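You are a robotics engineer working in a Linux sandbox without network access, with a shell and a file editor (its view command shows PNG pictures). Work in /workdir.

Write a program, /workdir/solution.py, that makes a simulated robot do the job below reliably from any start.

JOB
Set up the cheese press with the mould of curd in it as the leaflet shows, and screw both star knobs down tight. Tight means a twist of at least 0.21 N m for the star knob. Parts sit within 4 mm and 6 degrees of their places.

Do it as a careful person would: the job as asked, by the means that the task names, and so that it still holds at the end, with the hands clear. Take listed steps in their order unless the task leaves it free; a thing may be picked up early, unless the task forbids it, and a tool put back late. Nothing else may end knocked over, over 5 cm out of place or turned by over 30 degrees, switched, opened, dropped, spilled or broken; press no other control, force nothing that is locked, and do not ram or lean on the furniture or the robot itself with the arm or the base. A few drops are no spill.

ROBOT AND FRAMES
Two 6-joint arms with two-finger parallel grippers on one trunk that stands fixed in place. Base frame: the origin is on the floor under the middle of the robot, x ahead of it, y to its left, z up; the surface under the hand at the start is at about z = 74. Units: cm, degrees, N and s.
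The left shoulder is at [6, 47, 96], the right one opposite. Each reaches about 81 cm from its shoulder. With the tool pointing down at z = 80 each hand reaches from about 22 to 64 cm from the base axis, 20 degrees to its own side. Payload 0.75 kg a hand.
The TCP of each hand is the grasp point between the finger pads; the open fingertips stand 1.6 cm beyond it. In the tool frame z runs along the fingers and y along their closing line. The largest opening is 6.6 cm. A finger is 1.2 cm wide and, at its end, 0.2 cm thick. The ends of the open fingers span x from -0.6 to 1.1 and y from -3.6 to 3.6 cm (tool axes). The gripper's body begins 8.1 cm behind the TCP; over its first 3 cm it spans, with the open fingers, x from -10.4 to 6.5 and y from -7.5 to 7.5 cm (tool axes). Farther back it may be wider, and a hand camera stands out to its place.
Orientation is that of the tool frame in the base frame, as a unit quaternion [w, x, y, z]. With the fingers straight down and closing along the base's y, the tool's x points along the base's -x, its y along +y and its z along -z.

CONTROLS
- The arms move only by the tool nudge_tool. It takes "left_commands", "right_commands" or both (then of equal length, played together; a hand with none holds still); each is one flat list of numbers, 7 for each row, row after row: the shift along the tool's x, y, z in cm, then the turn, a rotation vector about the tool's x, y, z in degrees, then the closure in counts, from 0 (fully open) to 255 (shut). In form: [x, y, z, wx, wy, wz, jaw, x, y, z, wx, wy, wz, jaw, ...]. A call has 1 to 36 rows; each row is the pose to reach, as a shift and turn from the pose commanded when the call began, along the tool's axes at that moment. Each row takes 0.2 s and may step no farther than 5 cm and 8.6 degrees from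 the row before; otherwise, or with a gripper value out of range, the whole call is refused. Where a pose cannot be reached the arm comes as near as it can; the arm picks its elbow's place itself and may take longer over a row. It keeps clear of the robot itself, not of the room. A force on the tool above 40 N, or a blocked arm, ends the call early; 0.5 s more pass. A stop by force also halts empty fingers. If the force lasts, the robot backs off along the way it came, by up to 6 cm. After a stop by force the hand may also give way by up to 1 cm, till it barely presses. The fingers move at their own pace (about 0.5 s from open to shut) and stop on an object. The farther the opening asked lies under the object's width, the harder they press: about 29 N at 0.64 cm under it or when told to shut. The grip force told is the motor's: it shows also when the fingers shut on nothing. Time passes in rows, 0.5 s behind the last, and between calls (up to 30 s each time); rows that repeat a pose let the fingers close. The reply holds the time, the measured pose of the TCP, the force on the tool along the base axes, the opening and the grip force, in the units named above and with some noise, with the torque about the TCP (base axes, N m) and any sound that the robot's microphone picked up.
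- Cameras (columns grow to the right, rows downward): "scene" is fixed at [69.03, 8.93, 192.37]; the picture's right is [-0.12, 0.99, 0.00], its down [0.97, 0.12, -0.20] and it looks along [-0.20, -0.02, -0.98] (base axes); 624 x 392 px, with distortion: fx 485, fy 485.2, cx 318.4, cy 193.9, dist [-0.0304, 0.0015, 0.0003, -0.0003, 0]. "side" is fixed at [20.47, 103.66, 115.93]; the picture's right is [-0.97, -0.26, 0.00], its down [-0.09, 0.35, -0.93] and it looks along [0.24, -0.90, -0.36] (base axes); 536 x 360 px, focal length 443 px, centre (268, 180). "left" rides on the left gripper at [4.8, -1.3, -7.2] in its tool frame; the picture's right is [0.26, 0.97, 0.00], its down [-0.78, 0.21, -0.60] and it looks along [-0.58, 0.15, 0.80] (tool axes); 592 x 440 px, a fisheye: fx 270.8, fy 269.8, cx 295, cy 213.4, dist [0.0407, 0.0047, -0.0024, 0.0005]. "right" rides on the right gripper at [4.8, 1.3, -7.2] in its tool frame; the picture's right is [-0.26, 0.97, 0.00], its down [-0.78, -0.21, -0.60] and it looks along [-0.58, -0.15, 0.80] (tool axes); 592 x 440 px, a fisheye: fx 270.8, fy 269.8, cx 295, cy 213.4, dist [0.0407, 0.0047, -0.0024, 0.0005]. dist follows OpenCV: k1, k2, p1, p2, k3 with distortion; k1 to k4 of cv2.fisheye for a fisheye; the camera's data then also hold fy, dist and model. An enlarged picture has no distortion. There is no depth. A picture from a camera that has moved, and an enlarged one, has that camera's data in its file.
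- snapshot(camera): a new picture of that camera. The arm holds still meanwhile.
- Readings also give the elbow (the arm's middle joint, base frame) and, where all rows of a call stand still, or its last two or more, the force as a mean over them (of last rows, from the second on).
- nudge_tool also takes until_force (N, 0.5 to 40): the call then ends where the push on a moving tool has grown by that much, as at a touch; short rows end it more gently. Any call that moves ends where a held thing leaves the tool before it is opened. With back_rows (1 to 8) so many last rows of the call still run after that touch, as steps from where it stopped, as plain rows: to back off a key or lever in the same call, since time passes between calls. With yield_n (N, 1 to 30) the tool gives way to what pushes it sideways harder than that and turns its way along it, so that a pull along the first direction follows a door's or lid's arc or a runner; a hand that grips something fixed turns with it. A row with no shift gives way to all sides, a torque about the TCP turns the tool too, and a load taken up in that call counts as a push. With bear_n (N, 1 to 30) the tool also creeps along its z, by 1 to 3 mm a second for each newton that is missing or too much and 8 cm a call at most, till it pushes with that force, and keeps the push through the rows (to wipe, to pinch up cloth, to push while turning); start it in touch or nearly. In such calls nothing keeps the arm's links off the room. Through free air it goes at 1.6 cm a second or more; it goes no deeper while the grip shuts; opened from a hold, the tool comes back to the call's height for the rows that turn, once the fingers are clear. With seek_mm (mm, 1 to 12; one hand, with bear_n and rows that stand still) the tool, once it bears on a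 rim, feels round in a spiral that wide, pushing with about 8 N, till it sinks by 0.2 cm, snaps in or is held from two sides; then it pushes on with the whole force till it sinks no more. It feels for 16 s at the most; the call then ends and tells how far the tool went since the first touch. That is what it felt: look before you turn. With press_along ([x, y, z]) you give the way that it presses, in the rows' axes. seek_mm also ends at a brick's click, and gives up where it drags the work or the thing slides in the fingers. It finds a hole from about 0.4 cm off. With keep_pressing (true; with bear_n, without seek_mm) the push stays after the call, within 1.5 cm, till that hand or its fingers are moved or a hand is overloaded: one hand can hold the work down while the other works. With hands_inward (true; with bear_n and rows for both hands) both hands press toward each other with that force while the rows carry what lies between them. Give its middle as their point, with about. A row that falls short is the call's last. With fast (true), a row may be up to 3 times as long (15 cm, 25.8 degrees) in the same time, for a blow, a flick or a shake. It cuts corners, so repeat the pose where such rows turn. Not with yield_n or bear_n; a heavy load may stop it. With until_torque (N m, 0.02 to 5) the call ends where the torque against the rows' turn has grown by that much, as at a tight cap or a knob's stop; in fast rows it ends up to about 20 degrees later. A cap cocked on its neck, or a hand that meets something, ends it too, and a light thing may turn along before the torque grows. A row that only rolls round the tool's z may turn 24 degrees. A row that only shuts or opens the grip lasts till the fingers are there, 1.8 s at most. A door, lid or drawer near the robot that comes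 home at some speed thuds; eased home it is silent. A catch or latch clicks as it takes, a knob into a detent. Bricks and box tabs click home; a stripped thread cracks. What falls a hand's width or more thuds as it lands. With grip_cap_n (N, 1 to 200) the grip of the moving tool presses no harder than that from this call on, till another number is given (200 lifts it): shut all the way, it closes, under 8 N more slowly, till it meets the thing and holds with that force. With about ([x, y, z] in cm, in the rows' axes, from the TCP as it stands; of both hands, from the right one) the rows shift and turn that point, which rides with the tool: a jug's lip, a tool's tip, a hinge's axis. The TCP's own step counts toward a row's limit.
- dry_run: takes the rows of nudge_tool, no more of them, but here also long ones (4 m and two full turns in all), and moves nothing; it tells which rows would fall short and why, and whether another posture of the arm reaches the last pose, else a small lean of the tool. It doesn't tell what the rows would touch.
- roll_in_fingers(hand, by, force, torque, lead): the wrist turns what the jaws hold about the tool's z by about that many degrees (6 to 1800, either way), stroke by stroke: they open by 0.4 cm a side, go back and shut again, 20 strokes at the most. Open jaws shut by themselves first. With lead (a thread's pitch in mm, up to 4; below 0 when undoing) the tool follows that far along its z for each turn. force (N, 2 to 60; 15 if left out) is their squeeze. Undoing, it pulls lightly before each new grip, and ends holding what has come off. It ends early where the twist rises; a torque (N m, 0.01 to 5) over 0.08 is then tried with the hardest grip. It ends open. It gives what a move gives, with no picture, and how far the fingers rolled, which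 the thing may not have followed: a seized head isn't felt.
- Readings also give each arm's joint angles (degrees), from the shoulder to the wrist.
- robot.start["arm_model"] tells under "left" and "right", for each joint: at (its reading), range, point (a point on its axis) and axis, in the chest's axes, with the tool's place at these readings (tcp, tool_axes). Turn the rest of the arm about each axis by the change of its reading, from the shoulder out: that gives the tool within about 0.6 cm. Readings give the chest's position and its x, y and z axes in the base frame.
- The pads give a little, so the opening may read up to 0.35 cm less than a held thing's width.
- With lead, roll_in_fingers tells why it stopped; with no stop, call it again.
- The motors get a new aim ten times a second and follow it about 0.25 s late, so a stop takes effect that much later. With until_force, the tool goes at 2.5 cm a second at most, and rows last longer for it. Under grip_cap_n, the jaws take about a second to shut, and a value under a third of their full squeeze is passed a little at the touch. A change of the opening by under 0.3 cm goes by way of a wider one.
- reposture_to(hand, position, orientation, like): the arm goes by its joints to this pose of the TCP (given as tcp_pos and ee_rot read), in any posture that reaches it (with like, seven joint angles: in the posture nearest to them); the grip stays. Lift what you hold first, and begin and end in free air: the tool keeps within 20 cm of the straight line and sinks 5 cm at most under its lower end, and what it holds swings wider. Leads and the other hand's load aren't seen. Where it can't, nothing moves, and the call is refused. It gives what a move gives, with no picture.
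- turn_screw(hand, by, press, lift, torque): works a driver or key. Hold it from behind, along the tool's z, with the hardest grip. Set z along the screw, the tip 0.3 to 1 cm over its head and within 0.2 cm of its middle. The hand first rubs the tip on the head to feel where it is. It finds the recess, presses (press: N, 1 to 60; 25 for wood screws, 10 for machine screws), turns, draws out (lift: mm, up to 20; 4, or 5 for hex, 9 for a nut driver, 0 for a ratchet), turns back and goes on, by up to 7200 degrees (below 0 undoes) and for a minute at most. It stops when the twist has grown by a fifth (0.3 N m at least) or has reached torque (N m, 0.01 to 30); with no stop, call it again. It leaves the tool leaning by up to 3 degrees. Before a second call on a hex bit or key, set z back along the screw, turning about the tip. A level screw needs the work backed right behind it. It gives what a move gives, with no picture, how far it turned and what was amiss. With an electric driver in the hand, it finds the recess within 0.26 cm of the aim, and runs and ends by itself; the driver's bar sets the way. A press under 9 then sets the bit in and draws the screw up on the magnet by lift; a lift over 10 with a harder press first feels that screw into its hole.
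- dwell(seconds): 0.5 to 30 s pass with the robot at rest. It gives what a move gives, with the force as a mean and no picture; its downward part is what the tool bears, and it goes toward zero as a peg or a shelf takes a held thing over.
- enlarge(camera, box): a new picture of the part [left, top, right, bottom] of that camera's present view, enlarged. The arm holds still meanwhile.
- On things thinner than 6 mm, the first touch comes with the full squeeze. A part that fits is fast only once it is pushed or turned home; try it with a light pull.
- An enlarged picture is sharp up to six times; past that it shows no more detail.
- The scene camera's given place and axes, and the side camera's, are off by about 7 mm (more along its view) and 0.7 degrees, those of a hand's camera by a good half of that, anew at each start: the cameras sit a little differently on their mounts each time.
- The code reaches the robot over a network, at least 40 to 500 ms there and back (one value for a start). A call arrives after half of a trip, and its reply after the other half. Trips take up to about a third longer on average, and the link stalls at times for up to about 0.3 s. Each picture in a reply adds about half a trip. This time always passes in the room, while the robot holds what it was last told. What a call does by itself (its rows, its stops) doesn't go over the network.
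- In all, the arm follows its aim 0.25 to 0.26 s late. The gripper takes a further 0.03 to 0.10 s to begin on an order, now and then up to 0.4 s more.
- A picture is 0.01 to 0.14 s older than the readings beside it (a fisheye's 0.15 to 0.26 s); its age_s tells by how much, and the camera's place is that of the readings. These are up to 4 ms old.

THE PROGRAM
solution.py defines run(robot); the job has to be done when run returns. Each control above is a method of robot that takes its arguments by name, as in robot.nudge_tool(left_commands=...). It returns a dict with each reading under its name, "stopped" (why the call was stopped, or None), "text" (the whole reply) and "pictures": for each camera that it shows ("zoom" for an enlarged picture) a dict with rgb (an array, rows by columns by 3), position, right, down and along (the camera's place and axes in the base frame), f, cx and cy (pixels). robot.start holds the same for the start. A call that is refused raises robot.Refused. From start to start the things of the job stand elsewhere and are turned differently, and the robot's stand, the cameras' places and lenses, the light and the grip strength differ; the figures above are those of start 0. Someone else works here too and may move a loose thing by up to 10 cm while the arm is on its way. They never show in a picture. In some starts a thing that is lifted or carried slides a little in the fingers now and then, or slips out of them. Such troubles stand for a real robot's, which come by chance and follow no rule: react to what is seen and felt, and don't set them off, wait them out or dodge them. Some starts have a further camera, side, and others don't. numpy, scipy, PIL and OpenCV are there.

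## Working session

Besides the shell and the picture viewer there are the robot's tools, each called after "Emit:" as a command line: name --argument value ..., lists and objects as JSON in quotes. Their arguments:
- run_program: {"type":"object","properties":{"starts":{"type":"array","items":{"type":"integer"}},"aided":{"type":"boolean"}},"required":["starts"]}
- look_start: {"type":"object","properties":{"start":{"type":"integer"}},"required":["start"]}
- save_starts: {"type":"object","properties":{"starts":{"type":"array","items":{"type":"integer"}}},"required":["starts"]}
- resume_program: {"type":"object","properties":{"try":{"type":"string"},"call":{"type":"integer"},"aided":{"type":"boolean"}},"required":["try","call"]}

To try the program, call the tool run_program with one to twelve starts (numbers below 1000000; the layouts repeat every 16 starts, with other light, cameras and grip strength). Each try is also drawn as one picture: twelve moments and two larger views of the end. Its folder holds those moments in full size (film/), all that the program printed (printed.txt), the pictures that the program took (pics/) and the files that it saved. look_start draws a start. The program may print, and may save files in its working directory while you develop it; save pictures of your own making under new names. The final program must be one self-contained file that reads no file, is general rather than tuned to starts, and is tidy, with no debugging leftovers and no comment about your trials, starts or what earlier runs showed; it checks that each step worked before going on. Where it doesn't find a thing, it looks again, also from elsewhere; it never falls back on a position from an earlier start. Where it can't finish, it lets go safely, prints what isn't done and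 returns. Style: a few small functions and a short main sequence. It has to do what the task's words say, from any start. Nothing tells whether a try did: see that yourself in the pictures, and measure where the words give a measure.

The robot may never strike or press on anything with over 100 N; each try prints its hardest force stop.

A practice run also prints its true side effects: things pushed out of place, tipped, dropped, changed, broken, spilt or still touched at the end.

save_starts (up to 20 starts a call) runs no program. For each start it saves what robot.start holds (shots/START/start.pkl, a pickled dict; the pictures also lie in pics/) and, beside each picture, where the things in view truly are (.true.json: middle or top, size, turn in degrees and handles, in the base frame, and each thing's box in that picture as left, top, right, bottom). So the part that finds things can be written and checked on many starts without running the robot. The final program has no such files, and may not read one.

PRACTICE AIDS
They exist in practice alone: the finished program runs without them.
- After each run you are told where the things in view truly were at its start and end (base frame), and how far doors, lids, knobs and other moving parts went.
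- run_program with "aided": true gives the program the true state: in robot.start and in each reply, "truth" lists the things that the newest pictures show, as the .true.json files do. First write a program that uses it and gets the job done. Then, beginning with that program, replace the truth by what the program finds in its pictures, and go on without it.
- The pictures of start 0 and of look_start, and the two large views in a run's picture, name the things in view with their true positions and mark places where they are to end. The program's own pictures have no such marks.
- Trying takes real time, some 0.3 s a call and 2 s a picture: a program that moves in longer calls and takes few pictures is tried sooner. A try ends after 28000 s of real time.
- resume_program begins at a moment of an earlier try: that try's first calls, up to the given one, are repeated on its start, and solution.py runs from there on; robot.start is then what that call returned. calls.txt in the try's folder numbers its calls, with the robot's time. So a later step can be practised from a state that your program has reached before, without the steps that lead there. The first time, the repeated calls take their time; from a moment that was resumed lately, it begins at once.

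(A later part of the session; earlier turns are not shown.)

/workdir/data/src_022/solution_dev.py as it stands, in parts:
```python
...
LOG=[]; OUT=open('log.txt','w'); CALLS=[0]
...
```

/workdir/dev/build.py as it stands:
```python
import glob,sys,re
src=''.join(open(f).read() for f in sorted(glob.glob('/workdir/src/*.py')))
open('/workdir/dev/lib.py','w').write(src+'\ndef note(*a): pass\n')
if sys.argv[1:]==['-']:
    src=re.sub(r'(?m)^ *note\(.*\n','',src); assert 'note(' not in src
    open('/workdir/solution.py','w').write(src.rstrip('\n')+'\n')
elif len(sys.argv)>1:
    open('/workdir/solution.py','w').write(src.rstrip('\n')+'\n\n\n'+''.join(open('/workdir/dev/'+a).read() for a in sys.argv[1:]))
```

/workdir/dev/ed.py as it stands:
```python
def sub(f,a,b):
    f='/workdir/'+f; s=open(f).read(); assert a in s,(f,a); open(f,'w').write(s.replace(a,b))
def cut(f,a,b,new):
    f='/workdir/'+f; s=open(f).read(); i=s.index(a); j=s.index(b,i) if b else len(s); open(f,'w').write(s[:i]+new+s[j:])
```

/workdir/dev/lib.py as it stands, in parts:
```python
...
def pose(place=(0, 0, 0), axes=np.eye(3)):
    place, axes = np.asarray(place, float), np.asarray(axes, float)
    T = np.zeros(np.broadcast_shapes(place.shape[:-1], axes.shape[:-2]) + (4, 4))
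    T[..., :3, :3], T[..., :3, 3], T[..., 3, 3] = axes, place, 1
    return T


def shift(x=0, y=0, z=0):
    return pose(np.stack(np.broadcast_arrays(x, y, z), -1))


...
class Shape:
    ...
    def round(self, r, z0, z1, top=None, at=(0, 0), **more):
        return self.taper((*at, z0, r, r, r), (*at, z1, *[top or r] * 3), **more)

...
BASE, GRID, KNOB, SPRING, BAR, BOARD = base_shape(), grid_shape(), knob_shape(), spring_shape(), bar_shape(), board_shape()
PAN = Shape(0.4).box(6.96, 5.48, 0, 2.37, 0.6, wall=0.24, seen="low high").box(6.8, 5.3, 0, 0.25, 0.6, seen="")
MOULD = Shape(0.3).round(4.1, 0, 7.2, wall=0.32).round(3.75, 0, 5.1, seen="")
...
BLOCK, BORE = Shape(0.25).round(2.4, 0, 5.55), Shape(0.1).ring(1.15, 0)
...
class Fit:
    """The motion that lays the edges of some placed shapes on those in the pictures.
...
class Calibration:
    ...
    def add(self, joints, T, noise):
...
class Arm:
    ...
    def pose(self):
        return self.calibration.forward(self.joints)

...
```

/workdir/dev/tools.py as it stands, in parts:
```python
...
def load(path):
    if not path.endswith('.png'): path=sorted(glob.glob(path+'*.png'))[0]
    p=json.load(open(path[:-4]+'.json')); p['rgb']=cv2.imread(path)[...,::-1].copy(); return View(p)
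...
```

```bash
cd /workdir; grep "P lean\|END\|STACK\|FAR\|NEAR\|STROKE\|PROBE\|Trace\|Error\|TEXT" runs/032_start70/log.txt | cut -c1-420 | sed 's/STOPPED.*//' | head -200
```

```text
472 STACK start base[41.7, -7.6, 85.2]/-18.0/0 pan[41.6, -7.5, 78.3]/163.0/0 grid[41.7, -7.6, 79.6]/163.0/0 moul[41.8, -7.5, 81.9]/-29.0/0 foll[41.8, -7.5, 85.3]/-52.0/0 bloc[41.8, -7.4, 86.9]/-97.0/0 bar[41.8, -7.5, 90.7]/-17.0/0 spri[51.3, -10.6, 93.4]/-177.0/0 wash[32.1, -4.6, 95.1]/-40.0/0 spri[32.1, -4.5, 93.2]/81.0/0 wash[51.3, -10.6, 95.2]/-58.0/0 knob[51.2, -10.6, 96.6]/74.0/0 knob[32.2, -4.6, 96.6]/-152.0/0
481 STROKE right 0.0 62 119.72 21.54 3.14 0.02 64.0 [0.03 0.07 0.05]
485 STROKE right 0.0 62 119.6 21.5 3.15 0.03 64.2 [-0.01  0.16  0.03]
491 PROBE -12.02 -10.33 0.05 3.15 [0.0, -0.7, 0.2]
492 PROBE -14.42 -12.83 0.02 3.15 [-0.4, -2.4, 0.7]
493 PROBE -16.83 -15.33 0.08 3.15 [1.6, 2.7, 4.6]
494 PROBE -19.43 -17.83 0.07 3.15 [-0.5, -1.9, -0.1]
495 PROBE -22.03 -20.32 0.09 3.15 [-1.1, -3.5, -0.3]
496 PROBE -24.24 -22.82 0.1 3.15 [-0.5, -3.3, 0.4]
497 PROBE -27.14 -25.32 0.03 3.15 [-1.2, -3.1, 0.2]
498 PROBE -29.45 -27.82 0.03 3.15 [-2.8, -3.6, -2.2]
499 PROBE -31.83 -30.32 0.01 3.15 [-0.1, -1.6, 1.2]
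500 PROBE -34.44 -32.82 0.05 3.15 [-2.3, -2.4, -1.7]
501 PROBE -36.94 -35.32 0.06 3.15 [-3.9, -6.7, -4.0]
502 PROBE -39.54 -37.82 0.06 3.15 [-3.9, -6.3, -3.9]
503 PROBE -41.65 -40.32 0.07 3.15 [0.6, 0.3, 4.5]
504 PROBE -44.65 -42.82 0.05 3.15 [-3.7, -6.3, -3.2]
505 PROBE -46.95 -45.32 0.07 3.15 [-3.1, -5.2, -0.4]
506 PROBE -49.55 -47.82 0.08 3.15 [-6.2, -9.3, -6.7]
506 STROKE right 0.0 62 107.98 21.46 3.15 0.08 62.7 [0.07 0.09 0.01]
508 NEAR False
509 STACK near pass base[41.7, -7.6, 85.2]/-18.0/0 pan[41.6, -7.5, 78.3]/163.0/0 grid[41.7, -7.6, 79.6]/163.0/0 moul[41.8, -7.5, 81.9]/-29.0/0 foll[41.8, -7.5, 85.3]/-52.0/0 bloc[41.8, -7.4, 86.9]/-97.0/0 bar[41.8, -7.5, 90.7]/-17.0/0 spri[51.3, -10.6, 93.4]/-177.0/0 wash[32.1, -4.6, 95.1]/-40.0/0 spri[32.1, -4.5, 93.2]/81.0/0 wash[51.3, -10.6, 95.2]/-57.0/0 knob[51.2, -10.6, 96.6]/73.0/0 knob[32.2, -4.6, 96.5]/-139.
519 P lean 25.0 hand -0.44 knob -1.0 twist -0.01 w 3.13 ([51.2, -10.6, 96.6], 0) [-1.9, -0.5, 10.3]
521 P lean 25.0 hand 9.76 knob 10.0 twist 0.04 w 3.13 ([51.2, -10.6, 96.6], 0) [-6.9, -6.5, 0.4]
523 P lean 25.0 hand 19.88 knob 20.0 twist 0.05 w 3.13 ([51.2, -10.6, 96.6], 0) [-7.4, -7.7, -1.3]
525 P lean 25.0 hand 29.76 knob 30.0 twist 0.07 w 3.13 ([51.2, -10.6, 96.6], 0) [-8.5, -8.3, -1.4]
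527 P lean 25.0 hand 39.64 knob 39.0 twist 0.06 w 3.13 ([51.2, -10.6, 96.6], 0) [-6.3, -5.1, -2.2]
529 END 0 hand 39.58 knob 39.0 (34.0, [51.2, -10.6, 96.6], 0)
533 P lean 25.0 hand -0.06 knob 0.0 twist -0.1 w 3.13 ([51.2, -10.6, 96.6], 0) [7.1, 7.8, 0.4]
535 P lean 25.0 hand 10.16 knob 10.0 twist 0.08 w 3.13 ([51.2, -10.6, 96.6], 0) [-7.1, -7.8, 0.3]
537 P lean 25.0 hand 20.16 knob 20.0 twist 0.16 w 3.13 ([51.2, -10.6, 96.6], 0) [-6.6, -8.4, -0.7]
539 END 1 hand 20.26 knob 20.0 (14.0, [51.2, -10.6, 96.6], 0)
543 P lean 25.0 hand -0.42 knob 0.0 twist -0.02 w 3.14 ([51.2, -10.6, 96.6], 0) [-5.1, -4.2, 0.5]
545 P lean 25.0 hand 9.39 knob 10.0 twist 0.17 w 3.14 ([51.2, -10.6, 96.6], 0) [6.5, 4.4, -5.6]
547 P lean 25.0 hand 19.6 knob 20.0 twist 0.3 w 3.14 ([51.2, -10.6, 96.6], 0) [-6.2, -6.3, -0.7]
549 P lean 25.0 hand 29.12 knob 30.0 twist 0.48 w 3.14 ([51.2, -10.6, 96.6], 0) [-4.1, -5.6, 0.6]
551 P lean 25.0 hand 38.41 knob 38.0 twist 0.64 w 3.14 ([51.2, -10.6, 96.6], 0) [-4.4, -5.2, 0.0]
553 END 2 hand 38.53 knob 38.0 (-24.0, [51.2, -10.6, 96.6], 0)
557 P lean 25.0 hand 0.1 knob 0.0 twist 0.06 w 3.14 ([51.2, -10.6, 96.6], 0) [2.2, 2.4, 0.5]
559 P lean 25.0 hand 8.57 knob 1.0 twist 0.49 w 3.13 ([51.2, -10.6, 96.6], 0) [-8.0, -8.0, 0.2]
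561 P lean 25.0 hand 18.38 knob 2.0 twist 0.59 w 3.08 ([51.2, -10.6, 96.6], 0) [-6.3, -7.2, -0.9]
563 END 3 hand 18.47 knob 2.0 (-26.0, [51.2, -10.6, 96.6], 0)
567 P lean 25.0 hand 0.0 knob 0.0 twist 0.06 w 3.16 ([51.2, -10.6, 96.6], 0) [3.0, 3.4, -0.2]
569 P lean 25.0 hand 8.8 knob 0.0 twist 0.48 w 3.12 ([51.2, -10.6, 96.6], 0) [-7.1, -7.6, 0.0]
571 P lean 25.0 hand 18.09 knob 1.0 twist 0.6 w 3.09 ([51.2, -10.6, 96.6], 0) [-6.6, -7.7, 0.0]
573 END 4 hand 18.09 knob 1.0 (-27.0, [51.2, -10.6, 96.6], 0)
574 FAR [39.0, 20.0, 38.0, 2.0, 1.0]
575 STACK far probe base[41.7, -7.6, 85.2]/-18.0/0 pan[41.6, -7.5, 78.3]/163.0/0 grid[41.7, -7.6, 79.6]/163.0/0 moul[41.8, -7.5, 81.9]/-29.0/0 foll[41.8, -7.4, 85.3]/-52.0/0 bloc[41.8, -7.4, 86.9]/-97.0/0 bar[41.8, -7.5, 90.7]/-18.0/0 spri[51.3, -10.7, 93.4]/-178.0/0 wash[32.1, -4.6, 95.1]/-41.0/0 spri[32.1, -4.4, 93.2]/81.0/0 wash[51.3, -10.7, 95.2]/-58.0/0 knob[51.2, -10.6, 96.6]/-27.0/0 knob[32.2, -4.5, 96.5]/-139
587 P lean 25.0 hand 0.16 knob 0.0 twist 0.15 w 3.16 ([51.2, -10.6, 96.6], 0) [3.7, 3.0, 0.0]
589 P lean 25.0 hand -9.18 knob -8.0 twist -0.46 w 3.16 ([51.2, -10.6, 96.6], 0) [4.7, 5.5, 2.6]
591 P lean 25.0 hand -19.5 knob -19.0 twist -0.27 w 3.16 ([51.2, -10.6, 96.6], 0) [7.7, 7.5, 0.1]
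593 P lean 25.0 hand -29.26 knob -28.0 twist -0.14 w 3.16 ([51.2, -10.6, 96.6], 0) [4.9, 2.3, 0.6]
595 P lean 25.0 hand -39.21 knob -38.0 twist -0.11 w 3.16 ([51.2, -10.6, 96.6], 0) [-2.6, -1.6, 2.0]
597 P lean 25.0 hand -49.46 knob -48.0 twist -0.04 w 3.16 ([51.2, -10.6, 96.6], 0) [-5.6, -4.2, -0.3]
599 P lean 25.0 hand -59.57 knob -58.0 twist -0.1 w 3.16 ([51.2, -10.6, 96.6], 0) [-7.2, -5.1, -0.2]
601 END 0 hand -60.13 knob -58.0 (31.0, [51.2, -10.6, 96.6], 0)
605 P lean 25.0 hand 0.29 knob -1.0 twist -0.05 w 3.16 ([51.2, -10.6, 96.6], 0) [-4.1, -3.9, 1.8]
607 P lean 25.0 hand -9.94 knob -11.0 twist -0.08 w 3.16 ([51.2, -10.6, 96.6], 0) [6.4, 6.7, 2.5]
609 P lean 25.0 hand -19.99 knob -21.0 twist -0.13 w 3.16 ([51.2, -10.6, 96.6], 0) [7.0, 6.4, 2.3]
611 P lean 25.0 hand -29.79 knob -31.0 twist -0.03 w 3.16 ([51.2, -10.6, 96.6], 0) [8.7, 7.0, 1.5]
613 P lean 25.0 hand -39.9 knob -41.0 twist -0.03 w 3.16 ([51.2, -10.6, 96.6], 0) [7.6, 5.5, -0.8]
615 P lean 25.0 hand -49.67 knob -51.0 twist -0.04 w 3.16 ([51.2, -10.6, 96.6], 0) [-7.1, -4.5, -2.8]
617 P lean 25.0 hand -59.74 knob -61.0 twist -0.09 w 3.16 ([51.2, -10.6, 96.6], 0) [-6.3, -4.8, -2.5]
619 END 1 hand -60.2 knob -61.0 (92.0, [51.2, -10.6, 96.6], 0)
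620 FAR UNDO [-58.0, -61.0]
621 STACK far undo base[41.7, -7.6, 85.2]/-18.0/0 pan[41.6, -7.5, 78.3]/163.0/0 grid[41.7, -7.6, 79.6]/163.0/0 moul[41.8, -7.5, 81.9]/-29.0/0 foll[41.8, -7.5, 85.3]/-52.0/0 bloc[41.8, -7.4, 86.9]/-97.0/0 bar[41.8, -7.5, 90.7]/-17.0/0 spri[51.3, -10.6, 93.4]/-178.0/0 wash[32.1, -4.6, 95.1]/-40.0/0 spri[32.1, -4.5, 93.2]/81.0/0 wash[51.3, -10.7, 95.2]/-58.0/0 knob[51.2, -10.6, 96.6]/92.0/0 knob[32.2, -4.5, 96.5]/-139.0
633 P lean 25.0 hand 0.22 knob 0.0 twist 0.03 w 3.15 ([51.2, -10.6, 96.6], 0) [0.4, -0.4, -1.0]
635 P lean 25.0 hand 9.87 knob 10.0 twist 0.11 w 3.15 ([51.2, -10.6, 96.6], 0) [-8.7, -8.6, 0.2]
637 P lean 25.0 hand 20.02 knob 20.0 twist 0.08 w 3.15 ([51.2, -10.6, 96.6], 0) [-9.4, -8.4, -0.1]
639 END 0 hand 20.02 knob 20.0 (72.0, [51.2, -10.6, 96.6], 0)
643 P lean 25.0 hand -0.34 knob 0.0 twist -0.04 w 3.15 ([51.2, -10.6, 96.6], 0) [1.7, 1.4, -2.1]
645 P lean 25.0 hand 10.07 knob 10.0 twist -0.03 w 3.15 ([51.2, -10.6, 96.6], 0) [-5.1, -4.3, -0.6]
647 P lean 25.0 hand 19.94 knob 20.0 twist 0.07 w 3.15 ([51.2, -10.6, 96.6], 0) [-5.6, -5.2, 1.2]
649 P lean 25.0 hand 29.5 knob 29.0 twist 0.07 w 3.15 ([51.2, -10.6, 96.6], 0) [-2.4, -2.9, 1.0]
651 P lean 25.0 hand 39.39 knob 39.0 twist 0.08 w 3.15 ([51.2, -10.6, 96.6], 0) [-4.9, -4.9, -0.5]
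653 END 1 hand 39.45 knob 39.0 (33.0, [51.2, -10.6, 96.6], 0)
657 P lean 25.0 hand 0.25 knob -1.0 twist 0.03 w 3.15 ([51.2, -10.6, 96.6], 0) [-6.1, -7.3, 2.8]
659 P lean 25.0 hand 9.83 knob 8.0 twist 0.09 w 3.15 ([51.2, -10.6, 96.6], 0) [-5.0, -7.3, -2.4]
661 P lean 25.0 hand 19.76 knob 18.0 twist 0.14 w 3.15 ([51.2, -10.6, 96.6], 0) [-6.7, -8.3, -2.9]
663 END 2 hand 19.85 knob 18.0 (15.0, [51.2, -10.6, 96.6], 0)
667 P lean 25.0 hand -0.11 knob 0.0 twist -0.05 w 3.16 ([51.2, -10.6, 96.6], 0) [-3.5, -2.4, -0.9]
669 P lean 25.0 hand 10.04 knob 10.0 twist 0.13 w 3.16 ([51.2, -10.6, 96.6], 0) [8.7, 5.6, -0.8]
671 P lean 25.0 hand 19.93 knob 20.0 twist 0.29 w 3.16 ([51.2, -10.6, 96.6], 0) [-6.4, -7.9, 0.5]
673 P lean 25.0 hand 29.33 knob 29.0 twist 0.4 w 3.16 ([51.2, -10.6, 96.6], 0) [-3.0, -4.1, 0.5]
675 P lean 25.0 hand 38.5 knob 36.0 twist 0.56 w 3.16 ([51.2, -10.6, 96.6], 0) [-7.4, -7.7, 0.9]
677 END 3 hand 38.62 knob 36.0 (-21.0, [51.2, -10.6, 96.6], 0)
681 P lean 25.0 hand -0.07 knob 0.0 twist 0.02 w 3.14 ([51.2, -10.6, 96.6], 0) [7.4, 6.3, 0.6]
683 P lean 25.0 hand 8.72 knob 2.0 twist 0.49 w 3.16 ([51.2, -10.6, 96.6], 0) [-6.1, -7.8, 1.0]
685 P lean 25.0 hand 18.03 knob 3.0 twist 0.53 w 3.08 ([51.2, -10.6, 96.6], 0) [-5.1, -6.9, -0.1]
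687 END 4 hand 18.13 knob 3.0 (-24.0, [51.2, -10.6, 96.6], 0)
691 P lean 25.0 hand -0.13 knob 0.0 twist -0.06 w 3.13 ([51.2, -10.6, 96.6], 0) [5.2, 5.1, -0.8]
693 P lean 25.0 hand 8.7 knob 1.0 twist 0.5 w 3.09 ([51.2, -10.6, 96.6], 0) [-6.8, -7.4, 0.6]
695 P lean 25.0 hand 18.24 knob 2.0 twist 0.56 w 3.08 ([51.2, -10.6, 96.6], 0) [-6.0, -5.9, -0.1]
697 END 5 hand 18.34 knob 2.0 (-26.0, [51.2, -10.6, 96.6], 0)
698 FAR AGAIN [20.0, 39.0, 18.0, 36.0, 3.0, 2.0]
699 STACK far again base[41.7, -7.6, 85.2]/-18.0/0 pan[41.6, -7.5, 78.3]/163.0/0 grid[41.7, -7.6, 79.6]/163.0/0 moul[41.8, -7.5, 81.9]/-29.0/0 foll[41.8, -7.4, 85.3]/-52.0/0 bloc[41.9, -7.4, 86.9]/-97.0/0 bar[41.8, -7.5, 90.7]/-18.0/0 spri[51.3, -10.7, 93.4]/-178.0/0 wash[32.1, -4.5, 95.1]/-41.0/0 spri[32.1, -4.4, 93.2]/81.0/0 wash[51.3, -10.7, 95.2]/-59.0/0 knob[51.2, -10.6, 96.6]/-26.0/0 knob[32.2, -4.5, 96.5]/-139
709 P lean 0.0 hand -0.3 knob 0.0 twist -0.04 w 3.18 ([32.2, -4.5, 96.5], 0) [0.7, 4.4, -0.7]
711 P lean 0.0 hand 19.51 knob 20.0 twist 0.11 w 3.18 ([32.2, -4.5, 96.5], 0) [0.3, 1.8, -3.0]
713 P lean 0.0 hand 40.13 knob 40.0 twist 0.07 w 3.18 ([32.2, -4.5, 96.5], 0) [3.5, 7.2, -0.8]
715 END 0 hand 40.13 knob 40.0 (-179.0, [32.2, -4.5, 96.5], 0)
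719 P lean 0.0 hand -0.1 knob 0.0 twist 0.03 w 3.17 ([32.2, -4.5, 96.5], 0) [-2.8, -4.8, -0.1]
721 P lean 0.0 hand 19.5 knob 20.0 twist 0.09 w 3.17 ([32.2, -4.5, 96.5], 0) [6.6, 10.4, 1.9]
723 P lean 0.0 hand 39.9 knob 40.0 twist 0.09 w 3.17 ([32.2, -4.5, 96.5], 0) [4.4, 3.5, -0.7]
725 P lean 0.0 hand 59.93 knob 60.0 twist 0.08 w 3.17 ([32.2, -4.5, 96.5], 0) [4.7, 5.2, -0.3]
727 END 1 hand 59.93 knob 60.0 (121.0, [32.2, -4.5, 96.5], 0)
731 P lean 0.0 hand -0.01 knob 0.0 twist 0.05 w 3.14 ([32.2, -4.5, 96.5], 0) [-4.2, -9.9, 0.3]
733 P lean 0.0 hand 19.9 knob 20.0 twist 0.04 w 3.14 ([32.2, -4.5, 96.4], 0) [5.7, 10.7, 1.7]
735 P lean 0.0 hand 39.81 knob 40.0 twist 0.1 w 3.14 ([32.2, -4.5, 96.4], 0) [5.4, 8.5, 1.8]
737 P lean 0.0 hand 59.64 knob 59.0 twist 0.09 w 3.14 ([32.2, -4.5, 96.4], 0) [2.1, 5.0, -3.2]
739 END 2 hand 59.94 knob 60.0 (61.0, [32.2, -4.5, 96.4], 0)
743 P lean 0.0 hand -0.1 knob -1.0 twist -0.03 w 3.15 ([32.2, -4.5, 96.4], 0) [-0.8, -2.9, 4.2]
745 P lean 0.0 hand 20.0 knob 19.0 twist 0.09 w 3.15 ([32.2, -4.5, 96.4], 0) [6.0, 10.8, 2.8]
747 P lean 0.0 hand 38.6 knob 31.0 twist 0.5 w 3.11 ([32.2, -4.5, 96.4], 0) [4.0, 4.4, -3.9]
749 P lean 0.0 hand 57.33 knob 31.0 twist 0.66 w 3.13 ([32.2, -4.5, 96.4], 0) [5.9, 8.7, 1.7]
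750 TEXT right hand out of reach, approached as far as the arm can: row 1 (row 1: the arm can't take that pose from this posture; short by 0.0 cm and 3.0 degrees)
751 END 3 hand 57.33 knob 31.0 (30.0, [32.2, -4.5, 96.4], 0)
761 P lean 0.0 hand 0.0 knob 0.0 twist 0.0 w 3.14 ([32.2, -4.5, 96.4], 0) [3.7, 6.1, 0.1]
763 P lean 0.0 hand 15.01 knob 0.0 twist 0.56 w 3.07 ([32.2, -4.5, 96.4], 0) [4.8, 5.2, -0.5]
765 END 4 hand 15.01 knob 0.0 (30.0, [32.2, -4.5, 96.4], 0)
777 P lean 0.0 hand 0.0 knob 0.0 twist 0.04 w 3.14 ([32.2, -4.5, 96.4], 0) [5.5, 8.2, 1.1]
779 P lean 0.0 hand 14.91 knob 0.0 twist 0.59 w 3.1 ([32.2, -4.5, 96.4], 0) [3.2, 4.9, -7.4]
781 END 5 hand 17.22 knob 0.0 (30.0, [32.2, -4.5, 96.4], 0)
782 NEAR [40.0, 60.0, 60.0, 31.0, 0.0, 0.0]
783 STACK near probe base[41.7, -7.6, 85.2]/-18.0/0 pan[41.6, -7.5, 78.3]/163.0/0 grid[41.7, -7.6, 79.6]/163.0/0 moul[41.8, -7.6, 81.9]/-29.0/0 foll[41.8, -7.5, 85.3]/-52.0/0 bloc[41.9, -7.5, 86.9]/-97.0/0 bar[41.8, -7.6, 90.7]/-17.0/1 spri[51.3, -10.7, 93.4]/-178.0/0 wash[32.1, -4.6, 95.0]/-41.0/0 spri[32.1, -4.5, 93.2]/81.0/0 wash[51.3, -10.7, 95.2]/-59.0/0 knob[51.2, -10.6, 96.6]/-26.0/0 knob[32.2, -4.5, 96.4]/30.
810 P lean 25.0 hand -0.1 knob 0.0 twist 0.09 w 3.16 ([51.2, -10.6, 96.6], 0) [2.1, 1.1, -1.1]
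812 P lean 25.0 hand 7.62 knob 0.0 twist 0.24 w 3.15 ([51.2, -10.6, 96.6], 0) [-11.3, -15.0, 0.2]
814 P lean 25.0 hand 16.75 knob 1.0 twist 0.6 w 3.08 ([51.2, -10.6, 96.6], 0) [-10.3, -15.8, 0.8]
816 END 0 hand 16.91 knob 1.0 (-27.0, [51.2, -10.6, 96.6], 0)
830 P lean 25.0 hand -0.15 knob 0.0 twist -0.12 w 3.15 ([51.2, -10.6, 96.6], 0) [8.5, 8.6, 0.9]
832 P lean 25.0 hand 7.04 knob 0.0 twist 0.44 w 3.14 ([51.2, -10.6, 96.6], 0) [-13.2, -15.8, -0.4]
834 P lean 25.0 hand 16.66 knob 1.0 twist 0.58 w 3.08 ([51.2, -10.6, 96.6], 0) [-10.2, -16.6, -0.2]
836 END 1 hand 16.76 knob 1.0 (-28.0, [51.2, -10.6, 96.6], 0)
837 FAR LAST [1.0, 1.0]
838 STACK far last base[41.7, -7.6, 85.2]/-18.0/0 pan[41.6, -7.5, 78.3]/163.0/0 grid[41.7, -7.6, 79.6]/163.0/0 moul[41.8, -7.6, 81.9]/-29.0/0 foll[41.8, -7.5, 85.3]/-52.0/0 bloc[41.9, -7.4, 86.9]/-97.0/0 bar[41.8, -7.5, 90.7]/-18.0/1 spri[51.3, -10.7, 93.4]/-178.0/0 wash[32.1, -4.6, 95.0]/-41.0/0 spri[32.1, -4.5, 93.2]/81.0/0 wash[51.3, -10.7, 95.2]/-59.0/0 knob[51.2, -10.6, 96.6]/-28.0/0 knob[32.2, -4.5, 96.4]/30.0/
```

```bash
cd /workdir; cat dev/tools.py | head -60; ls runs/031_start68/pics | sed -n '60,75p'; cat src/d_vision.py | sed -n 1,162p
```

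```text
import json,glob,pickle,time,sys
sys.path.insert(0,'/workdir/dev')
from lib import *
from mont import mont
from tr import truth,start
from scipy.spatial import cKDTree
np.set_printoptions(precision=3,suppress=True,linewidth=170)
def load(path):
    if not path.endswith('.png'): path=sorted(glob.glob(path+'*.png'))[0]
    p=json.load(open(path[:-4]+'.json')); p['rgb']=cv2.imread(path)[...,::-1].copy(); return View(p)
def reading(r,side):
    q=r[side+'_ee_rot']; return pose(r[side+'_tcp_pos'],Rotation.from_quat([*q[1:],q[0]]).as_matrix())
def overlay(view,items,others=(),gamma=0.7,crop=True,scale=None,size=600):
    im=(255*(view.rgb[...,::-1]/255.)**gamma).astype(np.uint8); P=[]
    for sh,T,*c in items:
        p,t=visible_edges([(sh,T)],view,[o for o in others if o[0] is not sh],2000); P.append((view.project(p),c[0] if c else (0,0,255)))
    b=np.array([0,0,*view.size]); A=np.concatenate([p for p,_ in P])
    if crop and len(A):
        m=0.12*np.ptp(A,axis=0).max()+6; b=np.clip(np.r_[A.min(0)-m,A.max(0)+m],0,np.tile(view.size,2)).astype(int)
    s=size/max(b[2]-b[0],b[3]-b[1]); im=cv2.resize(im[b[1]:b[3],b[0]:b[2]],None,fx=s,fy=s,interpolation=cv2.INTER_CUBIC)
    for p,c in P:
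        for u in ((p-b[:2]+.5)*s-.5): cv2.circle(im,tuple(int(v*16) for v in u),20,c,-1,cv2.LINE_AA,4)
    return im
def raw_edges(sh,T,view):
    eye=view.pose[:3,3]; p=carry(T,sh.edges[:,:3]); t=sh.edges[:,3:6]@T[:3,:3].T
    return p+sh.edges[:,6:]*unit(np.cross(t,p-eye)),t
def tune(make,params,sd,cases,spread,rounds=(3,2,1,1),others=lambda c:()):
    """cases: dicts with views,T. Joint fit of the dimensions and the poses."""
    names=list(params); x0=np.array([params[n] for n in names],float); x=x0.copy(); sd=np.array([sd.get(n,sd['*']) for n in names])
    basis=np.diag(spread)[np.nonzero(spread)]; K=len(basis)
    for c in cases: c['u']=np.zeros(K); c['T0']=c['T'].copy()
    for wide in rounds:
        sh=make(**dict(zip(names,x))); shs=[make(**dict(zip(names,x+0.004*e))) for e in np.eye(len(x))]
        N=np.diag(1/sd**2); g=(x0-x)/sd**2; blocks=[]; ms=[]
        for c in cases:
            A=[];B=[];R=[];W=[]
            for v in c['views']:
                p,t=visible_edges([(sh,c['T'])],v,others(c),2000)
                if len(p)<4: continue
                px=v.project(p); al=unit(v.project(p+.01*t)-px); ac=al[:,::-1]*[1,-1]
                depth=np.median(norm(p-v.pose[:3,3],axis=1))/v.focal[0]
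                want=max(.8,.012/depth)*wide
                e=np.eye(4); e[:3,3]=v.pose[:3,0]*want*depth*.01*20
                step=want; st,sl=edge_profiles(v,p,t,[np.eye(4)],1.0,want*depth)
                sc,ne=edge_peaks(st); j=(sc[:,17:24]*np.exp(-.5*(np.arange(-3,4)/2.5)**2)).argmax(1)+17; r=np.arange(len(p))
                res=ne[r,j]*step; w=sc[r,j]*np.exp(-.5*(ne[r,j]/2.)**2)/step**2; ms.append(sc[:,20].mean())
                def d(s,T):
                    q,tt=raw_edges(s,T,v); i=cKDTree(np.c_[q,.3*abs(tt)]).query(np.c_[p,.3*abs(t)])[1]
                    q=q[i]+tt[i]*((p-q[i])*tt[i]).sum(1,keepdims=True); return np.clip(((v.project(q)-px)*ac).sum(1),-.02/depth,.02/depth)
                A.append(np.array([d(s,c['T'])/.004 for s in shs]).T)
                B.append(np.array([((v.project(carry(c['T0']@motion((c['u']+1e-3*e)@basis)@inv(c['T']),p))-px)*ac).sum(1)/1e-3 for e in np.eye(K)]).T); R.append(res); W.append(w)
            if not A: blocks.append(None); continue
            A,B,R,W=map(np.concatenate,(A,B,R,W)); C=inv(B.T@(B*W[:,None])+np.eye(K)); AB=A.T@(B*W[:,None]); gb=B.T@(W*R)-c['u']
            N+=A.T@(A*W[:,None])-AB@C@AB.T; g+=A.T@(W*R)-AB@C@gb; blocks.append((C,AB,gb))
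        dx=np.linalg.solve(N,g); x=x+dx
        for c,b in zip(cases,blocks):
            if b: c['u']=c['u']+b[0]@(b[2]-b[1].T@dx); c['T']=c['T0']@motion(c['u']@basis)
    print('match %.2f'%np.mean(ms),' '.join('%s=%.3f(%.3f)'%(n,v,s) for n,v,s in zip(names,x,np.sqrt(np.diag(inv(N))))))
    return dict(zip(names,x))

1039_zoom.png
104_left.json
104_left.png
1055_right.json
1055_right.png
1056_zoom.json
1056_zoom.png
1060_right.json
1060_right.png
1061_zoom.json
1061_zoom.png
1073_right.json
1073_right.png
1074_zoom.json
1074_zoom.png
1078_right.json
# ---------------------------------------------------------------- pictures

def blur(image, sigma):
    return cv2.GaussianBlur(image, (0, 0), sigma)


class View:
    """A picture, with the lens and the pose of its camera; the pose is corrected `like` that of another."""

    def __init__(self, picture, like=None):
        self.rgb = np.ascontiguousarray(picture["rgb"][..., :3])
        axes = np.array([picture["right"], picture["down"], picture["along"]]).T
        self.told = pose(picture["position"], Rotation.from_matrix(axes).as_matrix())
        self.pose = like.pose @ inv(like.told) @ self.told if like else self.told
        self.focal = np.array([picture["f"], picture.get("fy", picture["f"])])
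        self.centre = np.array([picture["cx"], picture["cy"]])
        self.fisheye = picture.get("model") == "fisheye"
        self.dist = picture.get("dist", [0] * 5)
        self.size = np.array(self.rgb.shape[1::-1])

    def project(self, points):
        X, k = (points - self.pose[:3, 3]) @ self.pose[:3, :3], self.dist
        if self.fisheye:
            r = np.hypot(X[..., :1], X[..., 1:2])
            t = np.arctan2(r, X[..., 2:])
            xy = X[..., :2] * t * np.polyval([*k[3::-1], 1], np.minimum(t * t, 2.5)) / np.maximum(r, 1e-9)
        else:
            xy = X[..., :2] / np.maximum(X[..., 2:], 1e-3)
            r2 = (xy * xy).sum(-1, keepdims=True)
            skew = np.array([k[3], k[2]])
            xy = xy * (np.polyval([k[4], k[1], k[0], 1], np.minimum(r2, 2)) + 2 * (xy @ skew)[..., None]) + r2 * skew
        return xy * self.focal + self.centre

    def shows(self, pixels, border=3):
        inside = np.all((pixels > border) & (pixels < self.size - 1 - border), -1)
        return inside & (norm(pixels - self.centre, axis=-1) < 1.15 * self.focal[0]) if self.fisheye else inside

    def frame(self, points, border=4):
        """The box of the picture that holds these points."""
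        pixels = self.project(points)
        box = np.r_[pixels.min(0) - border, pixels.max(0) + border]
        return np.clip(box, 0, np.tile(self.size, 2)).astype(int).tolist()


def sample(image, pixels):
    flat = np.float32(pixels).reshape(len(pixels), -1, 2)
    return cv2.remap(image, flat, None, cv2.INTER_LINEAR, borderMode=cv2.BORDER_REPLICATE).reshape(
        pixels.shape[:-1] + image.shape[2:])


# ---------------------------------------------------------------- fitting shapes to pictures

def visible_edges(bodies, view, others, most=450):
    """Points and directions of the edges of placed shapes that a view shows."""
    eye = view.pose[:3, 3]
    points = np.concatenate([carry(T, shape.edges[:, :3]) for shape, T in bodies])
    tangents = np.concatenate([shape.edges[:, 3:6] @ T[:3, :3].T for shape, T in bodies])
    points += np.concatenate([shape.edges[:, 6:] for shape, _ in bodies]) * unit(np.cross(tangents, points - eye))
    keep = view.shows(view.project(points)) & (norm(np.cross(tangents, unit(points - eye)), axis=1) > 0.15)
    nearness = keep / norm(points - eye, axis=1) ** 2
    keep &= np.arange(len(keep)) * 0.618 % 1 * nearness.sum() < 1.5 * most * nearness
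    keep[keep] = in_sight(points[keep], eye, [*others, *[(shape, T, -0.03) for shape, T in bodies]])
    return points[keep], tangents[keep]


def edge_profiles(view, points, tangents, moves, span, detail):
    """How strongly the picture shows each edge when moved across itself, step by step.

    Also gives the steps by which each of the moves carries each edge.
    """
    pixels = view.project(points)
    along = unit(view.project(points + 0.01 * tangents) - pixels)
    across = along[:, ::-1] * [1, -1]
    slopes = np.stack([((view.project(carry(M, points)) - pixels) * across).sum(1) for M in moves], 1) * 100
    depth = norm(points - view.pose[:3, 3], axis=1) / view.focal[0]
    step = max(0.8, detail / np.median(depth), np.percentile(norm(slopes, axis=1), 85) * span / 20)
    grid = (np.arange(-22, 23)[:, None, None] * across[:, None, None]
            + np.array([-1.5, 0, 1.5])[:, None] * along[:, None, None])
    shrink = min(1.0, 1.5 / step)
    image = np.log(np.float32(view.rgb) + 20)
    image = blur(cv2.resize(image, None, fx=shrink, fy=shrink, interpolation=cv2.INTER_AREA), 0.6 * step * shrink)
    colours = sample(image, (pixels[:, None, None] + step * grid + 0.5) * shrink - 0.5)
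    mean = colours.mean(2)
    strength = norm(mean[:, 2:] - mean[:, :-2], axis=-1)
    crosswise = norm(colours[:, 1:-1, 2] - colours[:, 1:-1, 0], axis=-1) / 1.5
    strength = np.maximum(strength - 0.7 * crosswise, 0)
    return strength, slopes / step


def edge_peaks(strength):
    """For each step of a profile the nearest edge, and a score that peaks at clear edges."""
    left, mid, right = strength[:, :-2], strength[:, 1:-1], strength[:, 2:]
    rival = cv2.dilate(np.float32(mid), np.ones((1, 7)))
    weight = np.where((mid >= left) & (mid > right) & (mid > 0.3 * rival), mid ** 2 / (mid ** 2 + 0.07 ** 2), 0)
    place = np.arange(-20, 21) + np.clip((right - left) / (2 * (2 * mid - left - right) + 1e-6), -0.5, 0.5)
    score = np.zeros_like(mid)
    nearest = np.zeros_like(mid)
    for offset in range(-3, 4):
        there = np.roll(place, offset, 1)
        value = np.roll(weight, offset, 1) * np.exp(-0.5 * ((there - np.arange(-20, 21)) / 1.2) ** 2)
        nearest = np.where(value > score, there, nearest)
        score = np.maximum(score, value)
    return score, nearest


def best_shift(score, slopes, start, span):
    """The move, in units of its spread, that lays most edges on edges of the picture."""
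    rows, count = np.arange(len(score)) * 41, slopes.shape[1]
    weight = min(1.0, 150 / len(score))
    tries = RANDOM.normal(size=(1500, count)) * span / 2.5
    tries[0] = 0
    for scale in (0.12, 0.07, 0.04, 0.02, 0):
        steps = np.rint(tries @ slopes.T).astype(int)
        merit = weight * np.where(abs(steps) <= 20, score.ravel()[rows + np.clip(steps, -20, 20) + 20], 0).sum(1)
        best = tries[np.argsort(0.7 * ((tries + start) ** 2).sum(1) - merit)[:12]]
        tries = np.r_[best, np.repeat(best, 30, 0) + RANDOM.normal(size=(360, count)) * span * scale]
    return best[0]


def settle(score, nearest, slopes, start, move):
    """Refines a move by least squares; also gives each edge's score and the move's covariance."""
    rows = np.arange(len(score))
    for _ in range(6):
        steps = slopes @ move
        index = np.clip(np.rint(steps).astype(int), -20, 20) + 20
        weight = score[rows, index] * min(1.0, 150 / len(score))
        normal = slopes.T @ (slopes * weight[:, None]) + np.eye(len(move))
        move = np.linalg.solve(normal, slopes.T @ (weight * nearest[rows, index]) - start)
    return move, score[rows, index], inv(normal)


class Fit:
    """The motion that lays the edges of some placed shapes on those in the pictures.

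    `spread` says how far they may be off, along and about the axes of the pose `frame`, as six
    numbers or as a covariance; `others` lists what may stand in front of them.
    """

    def __init__(self, bodies, spread, frame, views, others=()):
        basis = np.diag(spread)[np.nonzero(spread)] if np.ndim(spread) == 1 else np.linalg.cholesky(spread).T
        moved = lambda units: frame @ motion(units @ basis) @ inv(frame)
        detail, total = max(shape.detail for shape, _ in bodies), np.zeros(len(basis))
        self.change, self.match, self.count, self.covariance = np.eye(4), 0.0, 0, basis.T @ basis
        for span in (3, 1, 0.33, 0.1):
            placed = [(shape, self.change @ T) for shape, T in bodies]
            moves = moved(total + 0.01 * np.eye(len(basis))) @ inv(self.change)
            seen = [(view, *visible_edges(placed, view, others)) for view in views]
            found = [edge_profiles(*edges, moves, span, detail) for edges in seen if len(edges[1]) > 3]
            if not found:
                self.change, self.match, self.count = np.eye(4), 0.0, 0
                break
            strength, slopes = map(np.concatenate, zip(*found))
            score, nearest = edge_peaks(strength)
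            move, scores, covariance = settle(score, nearest, slopes, total, best_shift(score, slopes, total, span))
            total = total + move
            self.change, self.match, self.count = moved(total), scores.mean(), len(scores)
            self.covariance = basis.T @ covariance @ basis
            if np.percentile(norm(slopes, axis=1), 85) * span < 15:
                break
        self.pose = self.change @ bodies[0][1]
```

```bash
cd /workdir && cat > dev/t_drift.py <<'E'
"""offset of the stack from the base in the hand pictures of a run"""
from tools import *
run=sys.argv[1]; LOG,F=pickle.load(open(f'/workdir/runs/{run}/log.pkl','rb'))
for c,n,T0,T,views in F:
    if n!='base' or len(views)!=1 or c<int(sys.argv[2]): continue
    f=glob.glob(f'/workdir/runs/{run}/pics/{c:03d}_*.png')
    if not f: continue
    v=load(f[0]); v.pose=views[0]
    S={'pan':(PAN,3.05),'grid':(GRID,3.45),'mould':(MOULD,4.2),'block':(BLOCK,10.05),'bar':(BAR,15.65)}
    out=[]
    for k in('grid','mould'):
        o=[(s,T@shift(z=z),.1) for j,(s,z) in S.items() if j!=k]+[(BASE,T,.1)]
        fit=Fit([(S[k][0],T@shift(z=S[k][1]))],[.2,.2,.03,0,0,.5],pose(T[:3,3]),[v],o)
        out+=[k,np.round(fit.pose[:2,3]-T[:2,3],2),round(fit.match,2),fit.count]
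    print(c,f[0][-9:-4],*out)
E
python3 dev/build.py; cd dev; python3 t_drift.py 031_start68 128 2>&1 | tail -70
```

```text
262 _left grid [ 0.09 -0.1 ] 0.06 75 mould [-0.01 -0.07] 0.01 78
279 _zoom grid [0.03 0.12] 0.74 154 mould [0.02 0.01] 0.55 109
279 _zoom grid [0.02 0.11] 0.72 154 mould [0.02 0.  ] 0.56 109
281 right grid [-0.07  0.  ] 0.08 98 mould [ 0.14 -0.14] 0.06 59
315 right grid [-0.01 -0.38] 0.18 62 mould [0.22 0.24] 0.33 78
361 _zoom grid [-0.01  0.  ] 0.0 0 mould [-0.01  0.  ] 0.0 0
393 _zoom grid [0. 0.] 0.0 0 mould [0. 0.] 0.0 0
411 _zoom grid [-0.  0.] 0.0 0 mould [-0.  0.] 0.0 0
444 _zoom grid [0. 0.] 0.0 0 mould [0. 0.] 0.0 0
444 _zoom grid [0. 0.] 0.0 0 mould [0. 0.] 0.0 0
1034 _zoom grid [-0.  0.] 0.01 17 mould [-0.    0.01] 0.0 0
1039 _zoom grid [-0.01 -0.01] 0.0 0 mould [-0.01 -0.01] 0.0 0
```

```bash
cd /workdir && python3 - <<'E'
import sys; sys.path.insert(0,'dev')
from ed import *
sub('dev/t_drift.py',"for c,n,T0,T,views in F:","""files=sorted([f for f in glob.glob(f'/workdir/runs/{run}/pics/*.png') if not f.split('/')[-1].startswith('000')],key=lambda f:int(f.split('/')[-1].split('_')[0]))
calls=[i for i,(n,k,r) in enumerate(LOG) if n in('snapshot','enlarge')]; print(len(files),len(calls)); PIC=dict(zip(calls,files)); done=set()
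for c,n,T0,T,views in F:""")
sub('dev/t_drift.py","',"") if 0 else None
sub('dev/t_drift.py',"""    f=glob.glob(f'/workdir/runs/{run}/pics/{c:03d}_*.png')
    if not f: continue
""","""    if c in done or c not in PIC: continue
    f=[PIC[c]]; done.add(c)
""")
E
cd dev; python3 t_drift.py 031_start68 128 2>&1 | awk '{ if ($0 ~ / 0\.[4-9][0-9]* [0-9]+/ || NR==1) print }' | tail -70
```

```text
178 178
129 right grid [-0.01 -0.41] 0.79 43 mould [ 0.06 -0.07] 0.58 55
139 _zoom grid [-0.01  0.11] 0.8 154 mould [-0.02 -0.04] 0.85 109
161 _zoom grid [-0.01  0.1 ] 0.67 154 mould [-0.21  0.25] 0.51 109
163 right grid [0.  0.3] 0.64 43 mould [-0.2   0.34] 0.29 48
166 right grid [0.01 0.08] 0.73 33 mould [0.04 0.09] 0.62 45
180 right grid [ 0.01 -0.15] 0.73 41 mould [0.06 0.03] 0.73 47
194 _zoom grid [0.   0.12] 0.7 154 mould [-0.01  0.01] 0.76 109
196 right grid [ 0. -0.] 0.0 0 mould [0.06 0.13] 0.8 18
200 right grid [-0. -0.] 0.0 0 mould [0.06 0.08] 0.74 37
209 right grid [0. 0.] 0.0 0 mould [0.07 0.14] 0.79 20
242 _zoom grid [0.01 0.12] 0.73 154 mould [0.01 0.01] 0.55 109
262 right grid [-0.06  0.65] 0.73 75 mould [0.08 0.05] 0.62 78
279 _zoom grid [0.03 0.12] 0.77 154 mould [0.02 0.01] 0.75 109
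281 right grid [ 0.03 -0.02] 0.81 98 mould [ 0.17 -0.07] 0.6 59
285 right grid [0.03 0.04] 0.76 106 mould [0.15 0.02] 0.62 59
295 right grid [ 0.04 -0.01] 0.82 92 mould [ 0.18 -0.05] 0.59 57
313 _zoom grid [0.07 0.41] 0.44 154 mould [-0.03  0.44] 0.29 109
315 right grid [0.09 0.11] 0.27 62 mould [-0.33  0.16] 0.44 78
319 right grid [0.21 0.11] 0.25 54 mould [-0.13 -0.01] 0.45 78
328 right grid [0.03 0.19] 0.59 61 mould [-0.02  0.02] 0.65 80
347 _zoom grid [0.03 0.12] 0.78 154 mould [0.02 0.01] 0.75 109
349 right grid [0.07 0.01] 0.78 113 mould [ 0.21 -0.01] 0.59 59
353 right grid [0.07 0.07] 0.78 113 mould [0.2  0.05] 0.62 58
361 right grid [0.07 0.07] 0.78 113 mould [0.21 0.05] 0.6 59
378 _zoom grid [0.06 0.1 ] 0.47 154 mould [-0.04  0.04] 0.52 109
409 _zoom grid [0.03 0.12] 0.77 154 mould [0.02 0.01] 0.75 109
411 right grid [0.1  0.11] 0.79 53 mould [ 0.22 -0.3 ] 0.35 67
415 right grid [0.11 0.11] 0.6 53 mould [-0.12  0.09] 0.12 61
444 _zoom grid [0.05 0.12] 0.66 154 mould [-0.01  0.01] 0.58 109
467 right grid [ 0.14 -0.31] 0.54 61 mould [0.13 0.11] 0.51 76
648 right grid [ 0.13 -0.24] 0.85 55 mould [0.19 0.04] 0.55 62
693 right grid [ 0.14 -0.25] 0.85 55 mould [0.18 0.04] 0.56 61
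741 right grid [ 0.16 -0.26] 0.86 54 mould [ 0.21 -0.02] 0.61 59
756 right grid [0.18 0.03] 0.69 69 mould [ 0.23 -0.03] 0.54 58
858 right grid [ 0.26 -0.29] 0.81 52 mould [0.19 0.06] 0.41 70
870 right grid [-0.14 -0.38] 0.57 51 mould [ 0.27 -0.01] 0.61 79
906 right grid [ 0.3  -0.31] 0.69 58 mould [0.27 0.01] 0.5 72
922 right grid [-0.01  0.19] 0.52 51 mould [ 0.28 -0.07] 0.58 76
973 right grid [ 0.3  -0.31] 0.72 58 mould [0.29 0.  ] 0.47 72
990 right grid [-0.05 -0.37] 0.58 54 mould [ 0.37 -0.06] 0.59 76
1012 right grid [ 0.31 -0.3 ] 0.69 59 mould [0.29 0.01] 0.51 72
1034 right grid [0.33 0.  ] 0.75 69 mould [ 0.42 -0.12] 0.48 57
```

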